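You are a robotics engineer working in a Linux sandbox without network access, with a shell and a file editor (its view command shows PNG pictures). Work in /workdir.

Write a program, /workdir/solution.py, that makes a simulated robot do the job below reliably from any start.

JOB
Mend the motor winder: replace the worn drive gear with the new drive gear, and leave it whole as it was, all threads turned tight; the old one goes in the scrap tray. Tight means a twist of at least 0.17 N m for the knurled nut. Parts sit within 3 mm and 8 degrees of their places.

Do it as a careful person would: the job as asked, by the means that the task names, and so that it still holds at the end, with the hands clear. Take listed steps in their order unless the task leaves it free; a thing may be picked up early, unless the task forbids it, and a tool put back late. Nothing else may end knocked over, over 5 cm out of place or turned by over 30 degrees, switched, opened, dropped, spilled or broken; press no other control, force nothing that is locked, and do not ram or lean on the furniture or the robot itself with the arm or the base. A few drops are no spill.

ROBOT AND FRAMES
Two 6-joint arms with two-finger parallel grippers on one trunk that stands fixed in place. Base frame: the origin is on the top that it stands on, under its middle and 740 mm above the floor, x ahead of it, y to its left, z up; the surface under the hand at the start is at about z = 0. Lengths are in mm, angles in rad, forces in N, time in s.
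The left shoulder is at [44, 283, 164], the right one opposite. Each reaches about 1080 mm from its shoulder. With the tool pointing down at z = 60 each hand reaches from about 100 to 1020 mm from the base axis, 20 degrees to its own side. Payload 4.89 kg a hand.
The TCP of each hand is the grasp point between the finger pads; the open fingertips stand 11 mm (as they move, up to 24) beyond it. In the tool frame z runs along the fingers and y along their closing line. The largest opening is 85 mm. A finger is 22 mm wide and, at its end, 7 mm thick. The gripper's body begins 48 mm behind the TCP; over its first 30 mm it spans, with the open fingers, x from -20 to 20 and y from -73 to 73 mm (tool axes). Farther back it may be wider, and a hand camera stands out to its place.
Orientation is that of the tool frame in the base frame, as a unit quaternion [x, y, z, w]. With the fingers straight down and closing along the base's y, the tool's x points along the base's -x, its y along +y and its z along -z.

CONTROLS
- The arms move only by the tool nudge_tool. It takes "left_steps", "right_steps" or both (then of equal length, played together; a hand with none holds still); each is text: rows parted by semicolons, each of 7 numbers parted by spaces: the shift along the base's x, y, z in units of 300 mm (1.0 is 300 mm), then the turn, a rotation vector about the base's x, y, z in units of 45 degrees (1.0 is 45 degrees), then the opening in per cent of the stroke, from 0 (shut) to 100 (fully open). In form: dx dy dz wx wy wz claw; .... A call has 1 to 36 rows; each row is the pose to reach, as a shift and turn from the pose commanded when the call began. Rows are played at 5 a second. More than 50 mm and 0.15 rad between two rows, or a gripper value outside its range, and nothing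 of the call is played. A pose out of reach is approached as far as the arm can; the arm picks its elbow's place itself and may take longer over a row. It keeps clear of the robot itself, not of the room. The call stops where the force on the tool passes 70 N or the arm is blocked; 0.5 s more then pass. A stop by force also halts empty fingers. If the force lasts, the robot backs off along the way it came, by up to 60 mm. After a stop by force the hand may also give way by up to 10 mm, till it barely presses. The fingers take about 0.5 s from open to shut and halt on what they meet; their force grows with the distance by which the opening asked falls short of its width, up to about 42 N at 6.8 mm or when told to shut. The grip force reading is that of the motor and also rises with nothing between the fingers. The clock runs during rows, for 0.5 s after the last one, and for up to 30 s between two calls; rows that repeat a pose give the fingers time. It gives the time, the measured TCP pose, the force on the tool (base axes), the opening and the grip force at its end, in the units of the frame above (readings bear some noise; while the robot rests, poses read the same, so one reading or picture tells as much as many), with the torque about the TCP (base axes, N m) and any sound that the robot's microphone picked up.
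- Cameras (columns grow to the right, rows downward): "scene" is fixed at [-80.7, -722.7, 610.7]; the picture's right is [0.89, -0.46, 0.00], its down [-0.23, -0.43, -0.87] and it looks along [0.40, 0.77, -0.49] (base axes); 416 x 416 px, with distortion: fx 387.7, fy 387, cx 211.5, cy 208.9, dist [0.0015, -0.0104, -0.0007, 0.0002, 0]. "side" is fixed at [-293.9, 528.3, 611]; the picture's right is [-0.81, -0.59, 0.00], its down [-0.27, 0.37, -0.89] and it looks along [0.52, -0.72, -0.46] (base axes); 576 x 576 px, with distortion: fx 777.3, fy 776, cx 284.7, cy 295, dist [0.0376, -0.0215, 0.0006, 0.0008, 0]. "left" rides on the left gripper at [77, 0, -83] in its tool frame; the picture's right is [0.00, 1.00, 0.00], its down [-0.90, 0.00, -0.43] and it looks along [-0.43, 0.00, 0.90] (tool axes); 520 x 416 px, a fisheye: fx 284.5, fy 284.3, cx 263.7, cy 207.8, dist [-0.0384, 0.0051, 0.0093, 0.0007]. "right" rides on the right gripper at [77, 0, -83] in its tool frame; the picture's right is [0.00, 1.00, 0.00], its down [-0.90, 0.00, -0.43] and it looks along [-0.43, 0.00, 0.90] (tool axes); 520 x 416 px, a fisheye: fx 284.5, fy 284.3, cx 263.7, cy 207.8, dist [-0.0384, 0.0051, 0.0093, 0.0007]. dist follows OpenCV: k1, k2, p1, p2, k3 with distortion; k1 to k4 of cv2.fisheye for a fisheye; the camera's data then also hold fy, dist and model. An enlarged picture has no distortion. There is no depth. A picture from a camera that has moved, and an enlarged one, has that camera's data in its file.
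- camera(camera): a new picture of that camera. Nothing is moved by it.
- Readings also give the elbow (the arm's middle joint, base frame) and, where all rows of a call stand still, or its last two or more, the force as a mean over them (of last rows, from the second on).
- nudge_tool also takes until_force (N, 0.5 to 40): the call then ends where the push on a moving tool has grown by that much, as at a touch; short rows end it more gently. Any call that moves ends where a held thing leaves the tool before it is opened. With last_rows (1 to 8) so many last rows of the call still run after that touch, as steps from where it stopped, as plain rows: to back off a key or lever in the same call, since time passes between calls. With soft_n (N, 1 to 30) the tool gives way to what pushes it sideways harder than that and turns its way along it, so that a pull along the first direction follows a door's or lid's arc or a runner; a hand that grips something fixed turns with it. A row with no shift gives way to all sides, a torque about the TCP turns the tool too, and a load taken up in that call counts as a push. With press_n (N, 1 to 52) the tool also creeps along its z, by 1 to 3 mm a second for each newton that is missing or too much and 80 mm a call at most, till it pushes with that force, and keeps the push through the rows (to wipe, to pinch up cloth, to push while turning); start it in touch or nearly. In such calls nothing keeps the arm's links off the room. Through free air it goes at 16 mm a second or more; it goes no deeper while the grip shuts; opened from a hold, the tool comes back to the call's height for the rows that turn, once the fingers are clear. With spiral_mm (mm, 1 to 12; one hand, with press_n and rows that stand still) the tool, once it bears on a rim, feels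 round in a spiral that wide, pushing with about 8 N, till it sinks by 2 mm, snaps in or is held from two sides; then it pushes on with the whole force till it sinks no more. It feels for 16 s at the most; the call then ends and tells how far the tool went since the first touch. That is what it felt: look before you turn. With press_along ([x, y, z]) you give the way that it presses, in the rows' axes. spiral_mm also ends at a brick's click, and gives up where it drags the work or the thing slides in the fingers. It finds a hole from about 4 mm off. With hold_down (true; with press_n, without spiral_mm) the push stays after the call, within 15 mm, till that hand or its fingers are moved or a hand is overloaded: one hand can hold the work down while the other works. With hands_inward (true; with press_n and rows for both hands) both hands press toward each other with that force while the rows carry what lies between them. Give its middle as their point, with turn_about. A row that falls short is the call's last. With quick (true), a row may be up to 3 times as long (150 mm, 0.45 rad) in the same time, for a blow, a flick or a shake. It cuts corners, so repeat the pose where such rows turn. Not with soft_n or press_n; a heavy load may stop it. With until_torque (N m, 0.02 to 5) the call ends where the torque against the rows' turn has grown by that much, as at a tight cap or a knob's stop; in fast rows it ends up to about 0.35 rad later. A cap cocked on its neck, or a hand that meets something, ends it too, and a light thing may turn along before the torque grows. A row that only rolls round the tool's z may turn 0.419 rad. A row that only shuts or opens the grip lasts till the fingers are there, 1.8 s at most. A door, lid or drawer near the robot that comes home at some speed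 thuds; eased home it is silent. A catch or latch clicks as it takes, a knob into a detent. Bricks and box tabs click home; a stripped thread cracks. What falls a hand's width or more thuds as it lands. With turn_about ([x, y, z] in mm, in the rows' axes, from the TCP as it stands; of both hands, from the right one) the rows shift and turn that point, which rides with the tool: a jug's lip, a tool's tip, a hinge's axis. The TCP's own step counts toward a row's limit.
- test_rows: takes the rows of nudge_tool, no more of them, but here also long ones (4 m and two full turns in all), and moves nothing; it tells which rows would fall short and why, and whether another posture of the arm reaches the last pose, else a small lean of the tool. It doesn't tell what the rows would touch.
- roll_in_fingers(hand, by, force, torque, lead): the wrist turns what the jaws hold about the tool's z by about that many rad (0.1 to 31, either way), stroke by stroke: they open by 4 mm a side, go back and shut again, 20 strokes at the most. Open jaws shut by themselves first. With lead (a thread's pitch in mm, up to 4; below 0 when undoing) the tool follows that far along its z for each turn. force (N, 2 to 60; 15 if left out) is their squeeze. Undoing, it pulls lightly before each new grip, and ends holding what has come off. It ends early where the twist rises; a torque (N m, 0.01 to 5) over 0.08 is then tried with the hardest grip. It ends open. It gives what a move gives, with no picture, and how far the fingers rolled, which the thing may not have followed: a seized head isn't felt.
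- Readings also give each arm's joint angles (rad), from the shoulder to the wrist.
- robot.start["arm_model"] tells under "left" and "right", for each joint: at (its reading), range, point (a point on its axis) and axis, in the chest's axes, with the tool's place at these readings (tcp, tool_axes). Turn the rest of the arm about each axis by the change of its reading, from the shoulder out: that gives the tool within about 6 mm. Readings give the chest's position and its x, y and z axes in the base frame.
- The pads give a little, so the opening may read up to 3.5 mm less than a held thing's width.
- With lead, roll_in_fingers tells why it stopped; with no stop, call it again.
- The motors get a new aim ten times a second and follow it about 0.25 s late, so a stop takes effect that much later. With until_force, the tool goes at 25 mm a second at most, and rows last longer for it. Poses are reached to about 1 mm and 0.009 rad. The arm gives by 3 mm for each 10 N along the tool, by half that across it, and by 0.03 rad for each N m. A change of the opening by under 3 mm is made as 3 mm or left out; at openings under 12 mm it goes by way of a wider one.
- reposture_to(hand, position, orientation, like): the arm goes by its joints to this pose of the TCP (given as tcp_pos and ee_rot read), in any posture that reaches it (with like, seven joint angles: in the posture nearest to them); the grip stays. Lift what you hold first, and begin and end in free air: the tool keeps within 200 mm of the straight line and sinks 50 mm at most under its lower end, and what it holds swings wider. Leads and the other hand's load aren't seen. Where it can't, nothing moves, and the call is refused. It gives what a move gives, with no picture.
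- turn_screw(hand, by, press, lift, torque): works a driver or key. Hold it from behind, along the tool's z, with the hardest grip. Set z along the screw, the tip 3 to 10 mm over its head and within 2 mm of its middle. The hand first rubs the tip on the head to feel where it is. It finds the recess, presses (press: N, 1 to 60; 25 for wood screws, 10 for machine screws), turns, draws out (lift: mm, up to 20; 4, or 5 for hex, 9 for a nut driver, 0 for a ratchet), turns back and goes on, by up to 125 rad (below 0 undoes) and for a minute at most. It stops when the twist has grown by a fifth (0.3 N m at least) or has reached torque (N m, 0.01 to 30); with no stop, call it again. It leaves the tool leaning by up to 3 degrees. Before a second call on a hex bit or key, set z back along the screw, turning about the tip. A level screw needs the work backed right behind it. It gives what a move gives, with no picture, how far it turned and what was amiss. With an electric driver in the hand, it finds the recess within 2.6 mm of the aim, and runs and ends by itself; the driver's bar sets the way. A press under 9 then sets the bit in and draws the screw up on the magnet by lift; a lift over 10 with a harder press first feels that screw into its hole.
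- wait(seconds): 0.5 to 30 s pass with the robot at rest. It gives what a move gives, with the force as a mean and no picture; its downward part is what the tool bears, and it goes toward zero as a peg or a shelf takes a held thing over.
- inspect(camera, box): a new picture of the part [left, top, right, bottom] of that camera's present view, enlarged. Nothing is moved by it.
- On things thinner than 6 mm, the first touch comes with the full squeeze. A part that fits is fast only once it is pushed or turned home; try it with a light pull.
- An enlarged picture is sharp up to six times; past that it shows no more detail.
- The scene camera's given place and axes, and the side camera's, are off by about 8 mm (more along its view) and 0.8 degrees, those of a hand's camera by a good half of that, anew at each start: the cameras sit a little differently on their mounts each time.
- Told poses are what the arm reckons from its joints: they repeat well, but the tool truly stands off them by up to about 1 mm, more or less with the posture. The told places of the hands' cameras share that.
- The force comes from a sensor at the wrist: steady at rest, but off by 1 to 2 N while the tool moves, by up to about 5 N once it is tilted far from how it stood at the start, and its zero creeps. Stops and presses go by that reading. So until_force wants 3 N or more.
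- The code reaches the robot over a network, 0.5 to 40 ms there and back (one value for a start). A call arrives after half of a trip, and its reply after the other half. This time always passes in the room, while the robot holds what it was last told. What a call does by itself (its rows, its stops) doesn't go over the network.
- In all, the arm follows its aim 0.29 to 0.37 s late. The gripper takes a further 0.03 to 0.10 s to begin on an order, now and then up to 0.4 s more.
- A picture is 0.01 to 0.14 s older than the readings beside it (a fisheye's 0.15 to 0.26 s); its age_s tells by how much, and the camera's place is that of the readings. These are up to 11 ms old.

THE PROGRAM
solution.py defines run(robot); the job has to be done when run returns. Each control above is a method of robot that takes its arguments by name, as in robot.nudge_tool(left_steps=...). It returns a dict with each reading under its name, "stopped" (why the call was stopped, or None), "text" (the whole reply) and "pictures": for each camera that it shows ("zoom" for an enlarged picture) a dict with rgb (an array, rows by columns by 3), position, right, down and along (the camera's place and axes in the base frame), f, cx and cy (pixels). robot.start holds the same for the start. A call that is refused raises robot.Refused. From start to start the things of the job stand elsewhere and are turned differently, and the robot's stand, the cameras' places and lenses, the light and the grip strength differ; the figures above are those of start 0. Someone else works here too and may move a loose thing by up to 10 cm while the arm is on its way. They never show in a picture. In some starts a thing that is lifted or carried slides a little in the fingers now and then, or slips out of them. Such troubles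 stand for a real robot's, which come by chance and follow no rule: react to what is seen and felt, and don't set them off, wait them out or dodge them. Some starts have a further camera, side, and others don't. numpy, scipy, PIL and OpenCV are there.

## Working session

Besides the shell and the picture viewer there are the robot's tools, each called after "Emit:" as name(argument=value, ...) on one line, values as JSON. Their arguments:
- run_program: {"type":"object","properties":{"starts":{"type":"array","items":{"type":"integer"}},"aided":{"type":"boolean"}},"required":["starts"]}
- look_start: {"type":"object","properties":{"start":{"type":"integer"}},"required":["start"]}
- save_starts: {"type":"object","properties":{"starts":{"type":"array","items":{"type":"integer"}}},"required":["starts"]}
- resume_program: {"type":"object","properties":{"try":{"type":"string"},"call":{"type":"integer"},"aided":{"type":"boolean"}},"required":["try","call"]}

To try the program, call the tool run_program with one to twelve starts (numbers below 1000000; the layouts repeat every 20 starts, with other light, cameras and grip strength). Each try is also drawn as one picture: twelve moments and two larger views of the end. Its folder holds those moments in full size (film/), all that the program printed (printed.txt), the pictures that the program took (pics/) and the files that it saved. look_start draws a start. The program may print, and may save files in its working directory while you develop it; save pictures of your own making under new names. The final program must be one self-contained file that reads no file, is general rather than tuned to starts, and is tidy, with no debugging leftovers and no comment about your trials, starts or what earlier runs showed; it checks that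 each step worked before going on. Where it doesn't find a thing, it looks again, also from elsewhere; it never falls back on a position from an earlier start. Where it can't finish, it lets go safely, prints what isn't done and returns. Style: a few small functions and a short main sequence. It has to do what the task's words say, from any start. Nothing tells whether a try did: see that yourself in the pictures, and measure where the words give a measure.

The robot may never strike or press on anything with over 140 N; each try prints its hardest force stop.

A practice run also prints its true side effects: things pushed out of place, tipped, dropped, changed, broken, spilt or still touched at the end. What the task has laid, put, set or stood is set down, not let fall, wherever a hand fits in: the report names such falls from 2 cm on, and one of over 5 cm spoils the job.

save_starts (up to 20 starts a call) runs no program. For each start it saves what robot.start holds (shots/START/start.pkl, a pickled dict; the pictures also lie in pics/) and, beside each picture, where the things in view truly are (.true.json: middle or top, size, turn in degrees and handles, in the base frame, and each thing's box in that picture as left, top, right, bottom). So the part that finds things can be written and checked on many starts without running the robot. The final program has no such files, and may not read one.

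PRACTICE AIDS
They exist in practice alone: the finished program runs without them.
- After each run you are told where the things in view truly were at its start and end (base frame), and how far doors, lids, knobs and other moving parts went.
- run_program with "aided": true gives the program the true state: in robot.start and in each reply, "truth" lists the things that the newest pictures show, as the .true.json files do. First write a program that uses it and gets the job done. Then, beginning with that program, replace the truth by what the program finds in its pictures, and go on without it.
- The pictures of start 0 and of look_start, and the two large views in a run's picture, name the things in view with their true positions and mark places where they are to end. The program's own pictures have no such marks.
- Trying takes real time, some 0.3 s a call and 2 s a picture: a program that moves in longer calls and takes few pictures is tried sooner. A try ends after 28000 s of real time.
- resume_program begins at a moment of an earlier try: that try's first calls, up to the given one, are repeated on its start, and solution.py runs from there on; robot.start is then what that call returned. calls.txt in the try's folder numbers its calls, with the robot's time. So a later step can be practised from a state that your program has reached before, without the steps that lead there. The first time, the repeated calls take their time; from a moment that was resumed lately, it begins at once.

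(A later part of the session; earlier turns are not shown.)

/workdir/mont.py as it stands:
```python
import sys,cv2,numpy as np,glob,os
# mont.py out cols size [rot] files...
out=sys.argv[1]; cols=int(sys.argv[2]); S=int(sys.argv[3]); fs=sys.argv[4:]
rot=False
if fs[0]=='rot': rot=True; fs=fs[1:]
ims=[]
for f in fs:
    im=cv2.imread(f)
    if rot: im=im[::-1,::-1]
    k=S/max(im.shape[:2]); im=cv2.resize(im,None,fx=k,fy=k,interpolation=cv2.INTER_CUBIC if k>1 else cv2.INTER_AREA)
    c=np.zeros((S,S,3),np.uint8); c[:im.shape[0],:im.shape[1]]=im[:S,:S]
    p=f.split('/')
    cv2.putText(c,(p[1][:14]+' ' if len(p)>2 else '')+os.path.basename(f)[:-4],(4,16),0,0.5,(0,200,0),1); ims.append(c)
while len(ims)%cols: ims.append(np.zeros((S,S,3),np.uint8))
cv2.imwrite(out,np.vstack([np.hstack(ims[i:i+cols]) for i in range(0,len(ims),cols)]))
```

Emit:
run_program(starts=[100,101,102,103,104,105,106,107,108,109,110,111], aided=true)

```text
start 100: the program ran to its end; ended at 29 s after 22 calls; force stops 0; side effects: none; picture: runs/011_start100/film.png
truly, at the start (base frame, mm): double gear middle [202.0, -30.0, 56.0], turned -90.0 degrees; new drive gear middle [255.0, -190.0, 22.0], turned -25.0 degrees; winder cover middle [202.0, -40.0, 76.0], turned -90.0 degrees; winder crank middle [197.0, -62.0, 104.0], turned 180.0 degrees; knurled nut middle [202.0, 32.0, 77.0], turned -90.0 degrees; knurled nut middle [202.0, -112.0, 77.0], turned -90.0 degrees; worn drive gear middle [202.0, -62.0, 77.0], turned -90.0 degrees; scrap tray top [325.0, 65.0, 4.0], turned 82.0 degrees; winder leaflet middle [553.0, -70.0, 133.0], turned -90.0 degrees; clamp bar middle [407.0, -365.0, 16.0], turned 0.0 degrees; clamp bar middle [357.0, -365.0, 16.0], turned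 0.0 degrees; scrap tray middle [325.0, 65.0, 15.0], turned 82.0 degrees; wing rib middle [242.0, -328.0, 18.0], turned -90.0 degrees; root rib middle [242.0, -355.0, 18.0], turned -90.0 degrees; wing rib middle [242.0, -382.0, 18.0], turned -90.0 degrees; root rib middle [242.0, -409.0, 18.0], turned -90.0 degrees
truly, at the end (base frame, mm): double gear middle [202.0, -30.0, 56.0], turned -90.0 degrees; new drive gear middle [255.0, -190.0, 22.0], turned -25.0 degrees; winder cover middle [202.0, -40.0, 76.0], turned -90.0 degrees; winder crank middle [197.0, -62.0, 104.0], turned 180.0 degrees; knurled nut middle [202.0, 32.0, 77.0], turned -90.0 degrees; knurled nut middle [202.0, -112.0, 77.0], turned -90.0 degrees; worn drive gear middle [202.0, -62.0, 77.0], turned -90.0 degrees; scrap tray top [325.0, 65.0, 4.0], turned 82.0 degrees; scrap tray middle [325.0, 65.0, 15.0], turned 82.0 degrees; winding hook middle [202.0, 2.0, 38.0], turned to 0.0 degrees (shut 0.0, open 360.0); winder leaflet middle [553.0, -70.0, 133.0], turned -90.0 degrees; wing rib middle [242.0, -328.0, 18.0], turned -90.0 degrees
truly, parts that move: winding hook turns from 0 (shut) to 360 (open) degrees: 0 at the start, 0 to 0 on the way, 0 at the end

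start 101: the program ran to its end; ended at 30 s after 22 calls; force stops 0; side effects: none; picture: runs/011_start101/film.png
truly, at the start (base frame, mm): double gear middle [202.0, -30.0, 56.0], turned -90.0 degrees; new drive gear middle [231.0, -249.0, 22.0], turned 123.0 degrees; winder cover middle [202.0, -40.0, 76.0], turned -90.0 degrees; winder crank middle [197.0, -62.0, 104.0], turned 180.0 degrees; knurled nut middle [202.0, 32.0, 77.0], turned -90.0 degrees; knurled nut middle [202.0, -112.0, 77.0], turned -90.0 degrees; worn drive gear middle [202.0, -62.0, 77.0], turned -90.0 degrees; scrap tray top [125.0, 157.0, 4.0], turned -69.0 degrees; clamp bar middle [407.0, -365.0, 16.0], turned 0.0 degrees; clamp bar middle [357.0, -365.0, 16.0], turned 0.0 degrees; winder leaflet middle [465.0, 26.0, 133.0], turned -94.0 degrees; wing rib middle [242.0, -328.0, 18.0], turned -90.0 degrees; root rib middle [242.0, -355.0, 18.0], turned -90.0 degrees; wing rib middle [242.0, -382.0, 18.0], turned -90.0 degrees; root rib middle [242.0, -409.0, 18.0], turned -90.0 degrees; wing rib middle [242.0, -436.0, 18.0], turned -90.0 degrees
truly, at the end (base frame, mm): double gear middle [202.0, -30.0, 56.0], turned -90.0 degrees; new drive gear middle [231.0, -249.0, 22.0], turned 123.0 degrees; winder cover middle [202.0, -40.0, 76.0], turned -90.0 degrees; winder crank middle [197.0, -62.0, 104.0], turned 180.0 degrees; knurled nut middle [202.0, 32.0, 77.0], turned -90.0 degrees; knurled nut middle [202.0, -112.0, 77.0], turned -90.0 degrees; worn drive gear middle [202.0, -62.0, 77.0], turned -90.0 degrees; scrap tray top [125.0, 157.0, 4.0], turned -69.0 degrees; scrap tray middle [125.0, 157.0, 15.0], turned -69.0 degrees; winder leaflet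 middle [465.0, 26.0, 133.0], turned -94.0 degrees; water bottle middle [-210.0, 298.0, 237.0], turned -90.0 degrees; lid middle [-210.0, 298.0, 340.0], turned -90.0 degrees
truly, parts that move: winding hook turns from 0 (shut) to 360 (open) degrees: 0 at the start, 0 to 0 on the way, 0 at the end

start 102: the program ran to its end; ended at 30 s after 22 calls; force stops 0; side effects: none; picture: runs/011_start102/film.png
truly, at the start (base frame, mm): double gear middle [252.0, 70.0, 56.0], turned -90.0 degrees; new drive gear middle [240.0, -112.0, 22.0], turned 83.0 degrees; winder cover middle [252.0, 60.0, 76.0], turned -90.0 degrees; winder crank middle [247.0, 38.0, 104.0], turned 180.0 degrees; knurled nut middle [252.0, 132.0, 77.0], turned -90.0 degrees; knurled nut middle [252.0, -12.0, 77.0], turned -90.0 degrees; worn drive gear middle [252.0, 38.0, 77.0], turned -90.0 degrees; scrap tray top [192.0, 254.0, 4.0], turned -75.0 degrees; winder leaflet middle [528.0, 97.0, 133.0], turned -83.0 degrees; clamp bar middle [457.0, -265.0, 16.0], turned 0.0 degrees; clamp bar middle [407.0, -265.0, 16.0], turned 0.0 degrees; winding hook middle [252.0, 102.0, 38.0], turned to 0.0 degrees (shut 0.0, open 360.0)
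truly, at the end (base frame, mm): double gear middle [252.0, 70.0, 56.0], turned -90.0 degrees; new drive gear middle [240.0, -112.0, 22.0], turned 83.0 degrees; winder cover middle [252.0, 60.0, 76.0], turned -90.0 degrees; winder crank middle [247.0, 38.0, 104.0], turned 180.0 degrees; knurled nut middle [252.0, 132.0, 77.0], turned -90.0 degrees; knurled nut middle [252.0, -12.0, 77.0], turned -90.0 degrees; worn drive gear middle [252.0, 38.0, 77.0], turned -90.0 degrees; scrap tray top [192.0, 254.0, 4.0], turned -75.0 degrees; scrap tray middle [192.0, 254.0, 15.0], turned -75.0 degrees; winding hook middle [252.0, 102.0, 38.0], turned to 0.0 degrees (shut 0.0, open 360.0); winder leaflet middle [528.0, 97.0, 133.0], turned -83.0 degrees; water bottle middle [-160.0, 398.0, 237.0], turned -90.0 degrees; lid middle [-160.0, 398.0, 340.0], turned -90.0 degrees
truly, parts that move: winding hook turns from 0 (shut) to 360 (open) degrees: 0 at the start, 0 to 0 on the way, 0 at the end

start 103: the program ran to its end; ended at 28 s after 22 calls; force stops 0; side effects: none; picture: runs/011_start103/film.png
truly, at the start (base frame, mm): double gear middle [252.0, 20.0, 56.0], turned -90.0 degrees; new drive gear middle [216.0, -168.0, 22.0], turned -17.0 degrees; winder cover middle [252.0, 10.0, 76.0], turned -90.0 degrees; winder crank middle [247.0, -12.0, 104.0], turned 180.0 degrees; knurled nut middle [252.0, 82.0, 77.0], turned -90.0 degrees; knurled nut middle [252.0, -62.0, 77.0], turned -90.0 degrees; worn drive gear middle [252.0, -12.0, 77.0], turned -90.0 degrees; scrap tray top [369.0, 87.0, 4.0], turned 143.0 degrees; winder leaflet middle [584.0, 12.0, 133.0], turned -93.0 degrees; scrap tray middle [369.0, 87.0, 15.0], turned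 143.0 degrees; clamp bar middle [457.0, -315.0, 16.0], turned 0.0 degrees; clamp bar middle [407.0, -315.0, 16.0], turned 0.0 degrees; wing rib middle [292.0, -278.0, 18.0], turned -90.0 degrees
truly, at the end (base frame, mm): double gear middle [252.0, 20.0, 56.0], turned -90.0 degrees; new drive gear middle [216.0, -168.0, 22.0], turned -17.0 degrees; winder cover middle [252.0, 10.0, 76.0], turned -90.0 degrees; winder crank middle [247.0, -12.0, 104.0], turned 180.0 degrees; knurled nut middle [252.0, 82.0, 77.0], turned -90.0 degrees; knurled nut middle [252.0, -62.0, 77.0], turned -90.0 degrees; worn drive gear middle [252.0, -12.0, 77.0], turned -90.0 degrees; scrap tray top [369.0, 87.0, 4.0], turned 143.0 degrees; scrap tray middle [369.0, 87.0, 15.0], turned 143.0 degrees; winder leaflet middle [584.0, 12.0, 133.0], turned -93.0 degrees; wing rib middle [292.0, -278.0, 18.0], turned -90.0 degrees; root rib middle [292.0, -305.0, 18.0], turned -90.0 degrees; clamp bar middle [407.0, -315.0, 16.0], turned 0.0 degrees; clamp bar middle [457.0, -315.0, 16.0], turned 0.0 degrees

start 104: the program ran to its end; ended at 29 s after 22 calls; force stops 0; side effects: none; picture: runs/011_start104/film.png
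truly, at the start (base frame, mm): double gear middle [252.0, 70.0, 56.0], turned -90.0 degrees; new drive gear middle [362.0, 8.0, 22.0], turned 39.0 degrees; winder cover middle [252.0, 60.0, 76.0], turned -90.0 degrees; winder crank middle [247.0, 38.0, 104.0], turned 180.0 degrees; knurled nut middle [252.0, 132.0, 77.0], turned -90.0 degrees; knurled nut middle [252.0, -12.0, 77.0], turned -90.0 degrees; worn drive gear middle [252.0, 38.0, 77.0], turned -90.0 degrees; scrap tray top [290.0, 279.0, 4.0], turned -155.0 degrees; winder leaflet middle [581.0, 66.0, 133.0], turned -87.0 degrees; scrap tray middle [290.0, 279.0, 15.0], turned -155.0 degrees; clamp bar middle [457.0, -265.0, 16.0], turned 0.0 degrees; clamp bar middle [407.0, -265.0, 16.0], turned 0.0 degrees; wing rib middle [292.0, -228.0, 18.0], turned -90.0 degrees
truly, at the end (base frame, mm): double gear middle [252.0, 70.0, 56.0], turned -90.0 degrees; new drive gear middle [362.0, 8.0, 22.0], turned 39.0 degrees; winder cover middle [252.0, 60.0, 76.0], turned -90.0 degrees; winder crank middle [247.0, 38.0, 104.0], turned 180.0 degrees; knurled nut middle [252.0, 132.0, 77.0], turned -90.0 degrees; knurled nut middle [252.0, -12.0, 77.0], turned -90.0 degrees; worn drive gear middle [252.0, 38.0, 77.0], turned -90.0 degrees; scrap tray top [290.0, 279.0, 4.0], turned -155.0 degrees; scrap tray middle [290.0, 279.0, 15.0], turned -155.0 degrees; winder leaflet middle [581.0, 66.0, 133.0], turned -87.0 degrees

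start 105: the program ran to its end; ended at 31 s after 22 calls; force stops 0; side effects: none; picture: runs/011_start105/film.png
truly, at the start (base frame, mm): double gear middle [202.0, -30.0, 56.0], turned -90.0 degrees; new drive gear middle [361.0, -200.0, 22.0], turned 74.0 degrees; winder cover middle [202.0, -40.0, 76.0], turned -90.0 degrees; winder crank middle [197.0, -62.0, 104.0], turned 180.0 degrees; knurled nut middle [202.0, 32.0, 77.0], turned -90.0 degrees; knurled nut middle [202.0, -112.0, 77.0], turned -90.0 degrees; worn drive gear middle [202.0, -62.0, 77.0], turned -90.0 degrees; scrap tray top [130.0, 104.0, 4.0], turned -117.0 degrees; winder leaflet middle [493.0, 65.0, 133.0], turned -94.0 degrees; clamp bar middle [407.0, -365.0, 16.0], turned 0.0 degrees; clamp bar middle [357.0, -365.0, 16.0], turned 0.0 degrees; wing rib middle [242.0, -328.0, 18.0], turned -90.0 degrees; root rib middle [242.0, -355.0, 18.0], turned -90.0 degrees
truly, at the end (base frame, mm): double gear middle [202.0, -30.0, 56.0], turned -90.0 degrees; new drive gear middle [361.0, -200.0, 22.0], turned 74.0 degrees; winder cover middle [202.0, -40.0, 76.0], turned -90.0 degrees; winder crank middle [197.0, -62.0, 104.0], turned 180.0 degrees; knurled nut middle [202.0, 32.0, 77.0], turned -90.0 degrees; knurled nut middle [202.0, -112.0, 77.0], turned -90.0 degrees; worn drive gear middle [202.0, -62.0, 77.0], turned -90.0 degrees; scrap tray top [130.0, 104.0, 4.0], turned -117.0 degrees; scrap tray middle [130.0, 104.0, 15.0], turned -117.0 degrees; winding hook middle [202.0, 2.0, 38.0], turned to 0.0 degrees (shut 0.0, open 360.0); winder leaflet middle [493.0, 65.0, 133.0], turned -94.0 degrees; water bottle middle [-210.0, 298.0, 237.0], turned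 -90.0 degrees
truly, parts that move: winding hook turns from 0 (shut) to 360 (open) degrees: 0 at the start, 0 to 0 on the way, 0 at the end

start 106: the program ran to its end; ended at 27 s after 22 calls; force stops 0; side effects: none; picture: runs/011_start106/film.png
truly, at the start (base frame, mm): double gear middle [202.0, -30.0, 56.0], turned -90.0 degrees; new drive gear middle [299.0, 51.0, 22.0], turned -146.0 degrees; winder cover middle [202.0, -40.0, 76.0], turned -90.0 degrees; winder crank middle [197.0, -62.0, 104.0], turned 180.0 degrees; knurled nut middle [202.0, 32.0, 77.0], turned -90.0 degrees; knurled nut middle [202.0, -112.0, 77.0], turned -90.0 degrees; worn drive gear middle [202.0, -62.0, 77.0], turned -90.0 degrees; scrap tray top [165.0, 161.0, 4.0], turned -68.0 degrees; winder leaflet middle [488.0, 52.0, 133.0], turned -88.0 degrees; clamp bar middle [407.0, -365.0, 16.0], turned 0.0 degrees; clamp bar middle [357.0, -365.0, 16.0], turned 0.0 degrees
truly, at the end (base frame, mm): double gear middle [202.0, -30.0, 56.0], turned -90.0 degrees; new drive gear middle [299.0, 51.0, 22.0], turned -146.0 degrees; winder cover middle [202.0, -40.0, 76.0], turned -90.0 degrees; winder crank middle [197.0, -62.0, 104.0], turned 180.0 degrees; knurled nut middle [202.0, 32.0, 77.0], turned -90.0 degrees; knurled nut middle [202.0, -112.0, 77.0], turned -90.0 degrees; worn drive gear middle [202.0, -62.0, 77.0], turned -90.0 degrees; scrap tray top [165.0, 161.0, 4.0], turned -68.0 degrees; scrap tray middle [165.0, 161.0, 15.0], turned -68.0 degrees; winder leaflet middle [488.0, 52.0, 133.0], turned -88.0 degrees; water bottle middle [-210.0, 298.0, 237.0], turned -90.0 degrees
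truly, parts that move: winding hook turns from 0 (shut) to 360 (open) degrees: 0 at the start, 0 to 0 on the way, 0 at the end

start 107: the program ran to its end; ended at 29 s after 22 calls; force stops 0; side effects: none; picture: runs/011_start107/film.png
truly, at the start (base frame, mm): double gear middle [202.0, -30.0, 56.0], turned -90.0 degrees; new drive gear middle [266.0, -208.0, 22.0], turned -35.0 degrees; winder cover middle [202.0, -40.0, 76.0], turned -90.0 degrees; winder crank middle [197.0, -62.0, 104.0], turned 180.0 degrees; knurled nut middle [202.0, 32.0, 77.0], turned -90.0 degrees; knurled nut middle [202.0, -112.0, 77.0], turned -90.0 degrees; worn drive gear middle [202.0, -62.0, 77.0], turned -90.0 degrees; scrap tray top [251.0, 132.0, 4.0], turned -106.0 degrees; winder leaflet middle [427.0, 55.0, 133.0], turned -90.0 degrees; clamp bar middle [407.0, -365.0, 16.0], turned 0.0 degrees; scrap tray middle [251.0, 132.0, 15.0], turned -106.0 degrees; clamp bar middle [357.0, -365.0, 16.0], turned 0.0 degrees
truly, at the end (base frame, mm): double gear middle [202.0, -30.0, 56.0], turned -90.0 degrees; new drive gear middle [266.0, -208.0, 22.0], turned -35.0 degrees; winder cover middle [202.0, -40.0, 76.0], turned -90.0 degrees; winder crank middle [197.0, -62.0, 104.0], turned 180.0 degrees; knurled nut middle [202.0, 32.0, 77.0], turned -90.0 degrees; knurled nut middle [202.0, -112.0, 77.0], turned -90.0 degrees; worn drive gear middle [202.0, -62.0, 77.0], turned -90.0 degrees; scrap tray top [251.0, 132.0, 4.0], turned -106.0 degrees; scrap tray middle [251.0, 132.0, 15.0], turned -106.0 degrees; winding hook middle [202.0, 2.0, 38.0], turned to 0.0 degrees (shut 0.0, open 360.0); winder leaflet middle [427.0, 55.0, 133.0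], turned -90.0 degrees
truly, parts that move: winding hook turns from 0 (shut) to 360 (open) degrees: 0 at the start, 0 to 0 on the way, 0 at the end

start 108: the program ran to its end; ended at 29 s after 22 calls; force stops 0; side effects: none; picture: runs/011_start108/film.png
truly, at the start (base frame, mm): double gear middle [202.0, -30.0, 56.0], turned -90.0 degrees; new drive gear middle [176.0, -184.0, 22.0], turned 102.0 degrees; winder cover middle [202.0, -40.0, 76.0], turned -90.0 degrees; winder crank middle [197.0, -62.0, 104.0], turned 180.0 degrees; knurled nut middle [202.0, 32.0, 77.0], turned -90.0 degrees; knurled nut middle [202.0, -112.0, 77.0], turned -90.0 degrees; worn drive gear middle [202.0, -62.0, 77.0], turned -90.0 degrees; scrap tray top [251.0, 173.0, 4.0], turned -129.0 degrees; clamp bar middle [407.0, -365.0, 16.0], turned 0.0 degrees; winder leaflet middle [507.0, 53.0, 133.0], turned -88.0 degrees; clamp bar middle [357.0, -365.0, 16.0], turned 0.0 degrees; wing rib middle [242.0, -328.0, 18.0], turned -90.0 degrees; root rib middle [242.0, -355.0, 18.0], turned -90.0 degrees; wing rib middle [242.0, -382.0, 18.0], turned -90.0 degrees; root rib middle [242.0, -409.0, 18.0], turned -90.0 degrees
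truly, at the end (base frame, mm): double gear middle [202.0, -30.0, 56.0], turned -90.0 degrees; new drive gear middle [176.0, -184.0, 22.0], turned 102.0 degrees; winder cover middle [202.0, -40.0, 76.0], turned -90.0 degrees; winder crank middle [197.0, -62.0, 104.0], turned 180.0 degrees; knurled nut middle [202.0, 32.0, 77.0], turned -90.0 degrees; knurled nut middle [202.0, -112.0, 77.0], turned -90.0 degrees; worn drive gear middle [202.0, -62.0, 77.0], turned -90.0 degrees; scrap tray top [251.0, 173.0, 4.0], turned -129.0 degrees; scrap tray middle [251.0, 173.0, 15.0], turned -129.0 degrees; winder leaflet middle [507.0, 53.0, 133.0], turned -88.0 degrees
truly, parts that move: winding hook turns from 0 (shut) to 360 (open) degrees: 0 at the start, 0 to 0 on the way, 0 at the end

start 109: the program ran to its end; ended at 29 s after 22 calls; force stops 0; side effects: none; picture: runs/011_start109/film.png
truly, at the start (base frame, mm): double gear middle [202.0, -30.0, 56.0], turned -90.0 degrees; new drive gear middle [346.0, 59.0, 22.0], turned -152.0 degrees; winder cover middle [202.0, -40.0, 76.0], turned -90.0 degrees; winder crank middle [197.0, -62.0, 104.0], turned 180.0 degrees; knurled nut middle [202.0, 32.0, 77.0], turned -90.0 degrees; knurled nut middle [202.0, -112.0, 77.0], turned -90.0 degrees; worn drive gear middle [202.0, -62.0, 77.0], turned -90.0 degrees; scrap tray top [210.0, 157.0, 4.0], turned -38.0 degrees; clamp bar middle [407.0, -365.0, 16.0], turned 0.0 degrees; winder leaflet middle [527.0, 38.0, 133.0], turned -87.0 degrees; clamp bar middle [357.0, -365.0, 16.0], turned 0.0 degrees; wing rib middle [242.0, -328.0, 18.0], turned -90.0 degrees; root rib middle [242.0, -355.0, 18.0], turned -90.0 degrees; wing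 rib middle [242.0, -382.0, 18.0], turned -90.0 degrees; root rib middle [242.0, -409.0, 18.0], turned -90.0 degrees
truly, at the end (base frame, mm): double gear middle [202.0, -30.0, 56.0], turned -90.0 degrees; new drive gear middle [346.0, 59.0, 22.0], turned -152.0 degrees; winder cover middle [202.0, -40.0, 76.0], turned -90.0 degrees; winder crank middle [197.0, -62.0, 104.0], turned 180.0 degrees; knurled nut middle [202.0, 32.0, 77.0], turned -90.0 degrees; knurled nut middle [202.0, -112.0, 77.0], turned -90.0 degrees; worn drive gear middle [202.0, -62.0, 77.0], turned -90.0 degrees; scrap tray top [210.0, 157.0, 4.0], turned -38.0 degrees; scrap tray middle [210.0, 157.0, 15.0], turned -38.0 degrees; winder leaflet middle [527.0, 38.0, 133.0], turned -87.0 degrees; water bottle middle [-210.0, 298.0, 237.0], turned -90.0 degrees
truly, parts that move: winding hook turns from 0 (shut) to 360 (open) degrees: 0 at the start, 0 to 0 on the way, 0 at the end

start 110: the program ran to its end; ended at 29 s after 22 calls; force stops 0; side effects: none; picture: runs/011_start110/film.png
truly, at the start (base frame, mm): double gear middle [252.0, 70.0, 56.0], turned -90.0 degrees; new drive gear middle [221.0, -132.0, 22.0], turned -168.0 degrees; winder cover middle [252.0, 60.0, 76.0], turned -90.0 degrees; winder crank middle [247.0, 38.0, 104.0], turned 180.0 degrees; knurled nut middle [252.0, 132.0, 77.0], turned -90.0 degrees; knurled nut middle [252.0, -12.0, 77.0], turned -90.0 degrees; worn drive gear middle [252.0, 38.0, 77.0], turned -90.0 degrees; scrap tray top [297.0, 234.0, 4.0], turned 145.0 degrees; winder leaflet middle [510.0, 98.0, 133.0], turned -96.0 degrees; clamp bar middle [457.0, -265.0, 16.0], turned 0.0 degrees; clamp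 bar middle [407.0, -265.0, 16.0], turned 0.0 degrees
truly, at the end (base frame, mm): double gear middle [252.0, 70.0, 56.0], turned -90.0 degrees; new drive gear middle [221.0, -132.0, 22.0], turned -168.0 degrees; winder cover middle [252.0, 60.0, 76.0], turned -90.0 degrees; winder crank middle [247.0, 38.0, 104.0], turned 180.0 degrees; knurled nut middle [252.0, 132.0, 77.0], turned -90.0 degrees; knurled nut middle [252.0, -12.0, 77.0], turned -90.0 degrees; worn drive gear middle [252.0, 38.0, 77.0], turned -90.0 degrees; scrap tray top [297.0, 234.0, 4.0], turned 145.0 degrees; scrap tray middle [297.0, 234.0, 15.0], turned 145.0 degrees; winder leaflet middle [510.0, 98.0, 133.0], turned -96.0 degrees

start 111: the program ran to its end; ended at 29 s after 22 calls; force stops 0; side effects: none; picture: runs/011_start111/film.png
truly, at the start (base frame, mm): double gear middle [202.0, -30.0, 56.0], turned -90.0 degrees; new drive gear middle [110.0, -11.0, 22.0], turned 138.0 degrees; winder cover middle [202.0, -40.0, 76.0], turned -90.0 degrees; winder crank middle [197.0, -62.0, 104.0], turned 180.0 degrees; knurled nut middle [202.0, 32.0, 77.0], turned -90.0 degrees; knurled nut middle [202.0, -112.0, 77.0], turned -90.0 degrees; worn drive gear middle [202.0, -62.0, 77.0], turned -90.0 degrees; scrap tray top [124.0, 154.0, 4.0], turned -81.0 degrees; winder leaflet middle [497.0, 81.0, 133.0], turned -89.0 degrees; clamp bar middle [407.0, -365.0, 16.0], turned 0.0 degrees; clamp bar middle [357.0, -365.0, 16.0], turned 0.0 degrees; wing rib middle [242.0, -328.0, 18.0], turned -90.0 degrees
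truly, at the end (base frame, mm): double gear middle [202.0, -30.0, 56.0], turned -90.0 degrees; new drive gear middle [110.0, -11.0, 22.0], turned 138.0 degrees; winder cover middle [202.0, -40.0, 76.0], turned -90.0 degrees; winder crank middle [197.0, -62.0, 104.0], turned 180.0 degrees; knurled nut middle [202.0, 32.0, 77.0], turned -90.0 degrees; knurled nut middle [202.0, -112.0, 77.0], turned -90.0 degrees; worn drive gear middle [202.0, -62.0, 77.0], turned -90.0 degrees; scrap tray top [124.0, 154.0, 4.0], turned -81.0 degrees; scrap tray middle [124.0, 154.0, 15.0], turned -81.0 degrees; winding hook middle [202.0, 2.0, 38.0], turned to 0.0 degrees (shut 0.0, open 360.0); water bottle middle [-210.0, 298.0, 237.0], turned -90.0 degrees; winder leaflet middle [497.0, 81.0, 133.0], turned -89.0 degrees; lid middle [-210.0, 298.0, 340.0], turned -90.0 degrees
truly, parts that move: winding hook turns from 0 (shut) to 360 (open) degrees: 0 at the start, 0 to 0 on the way, 0 at the end
```

```bash
cd /workdir && ls runs/011_start100/pics | grep zoom.png | tr '\n' ' '; python mont.py m1.png 6 320 $(for s in 100 101 105 107 111; do ls runs/011_start$s/pics/*zoom.png | sed -n '1p;2p;3p;4p;6p;7p;8p;9p;10p;11p;5p;5p'; done | head -36)
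```

```text
002_zoom.png 003_zoom.png 004_zoom.png 007_zoom.png 009_zoom.png 012_zoom.png 014_zoom.png 017_zoom.png 020_zoom.png 023_zoom.png 026_zoom.png 
```

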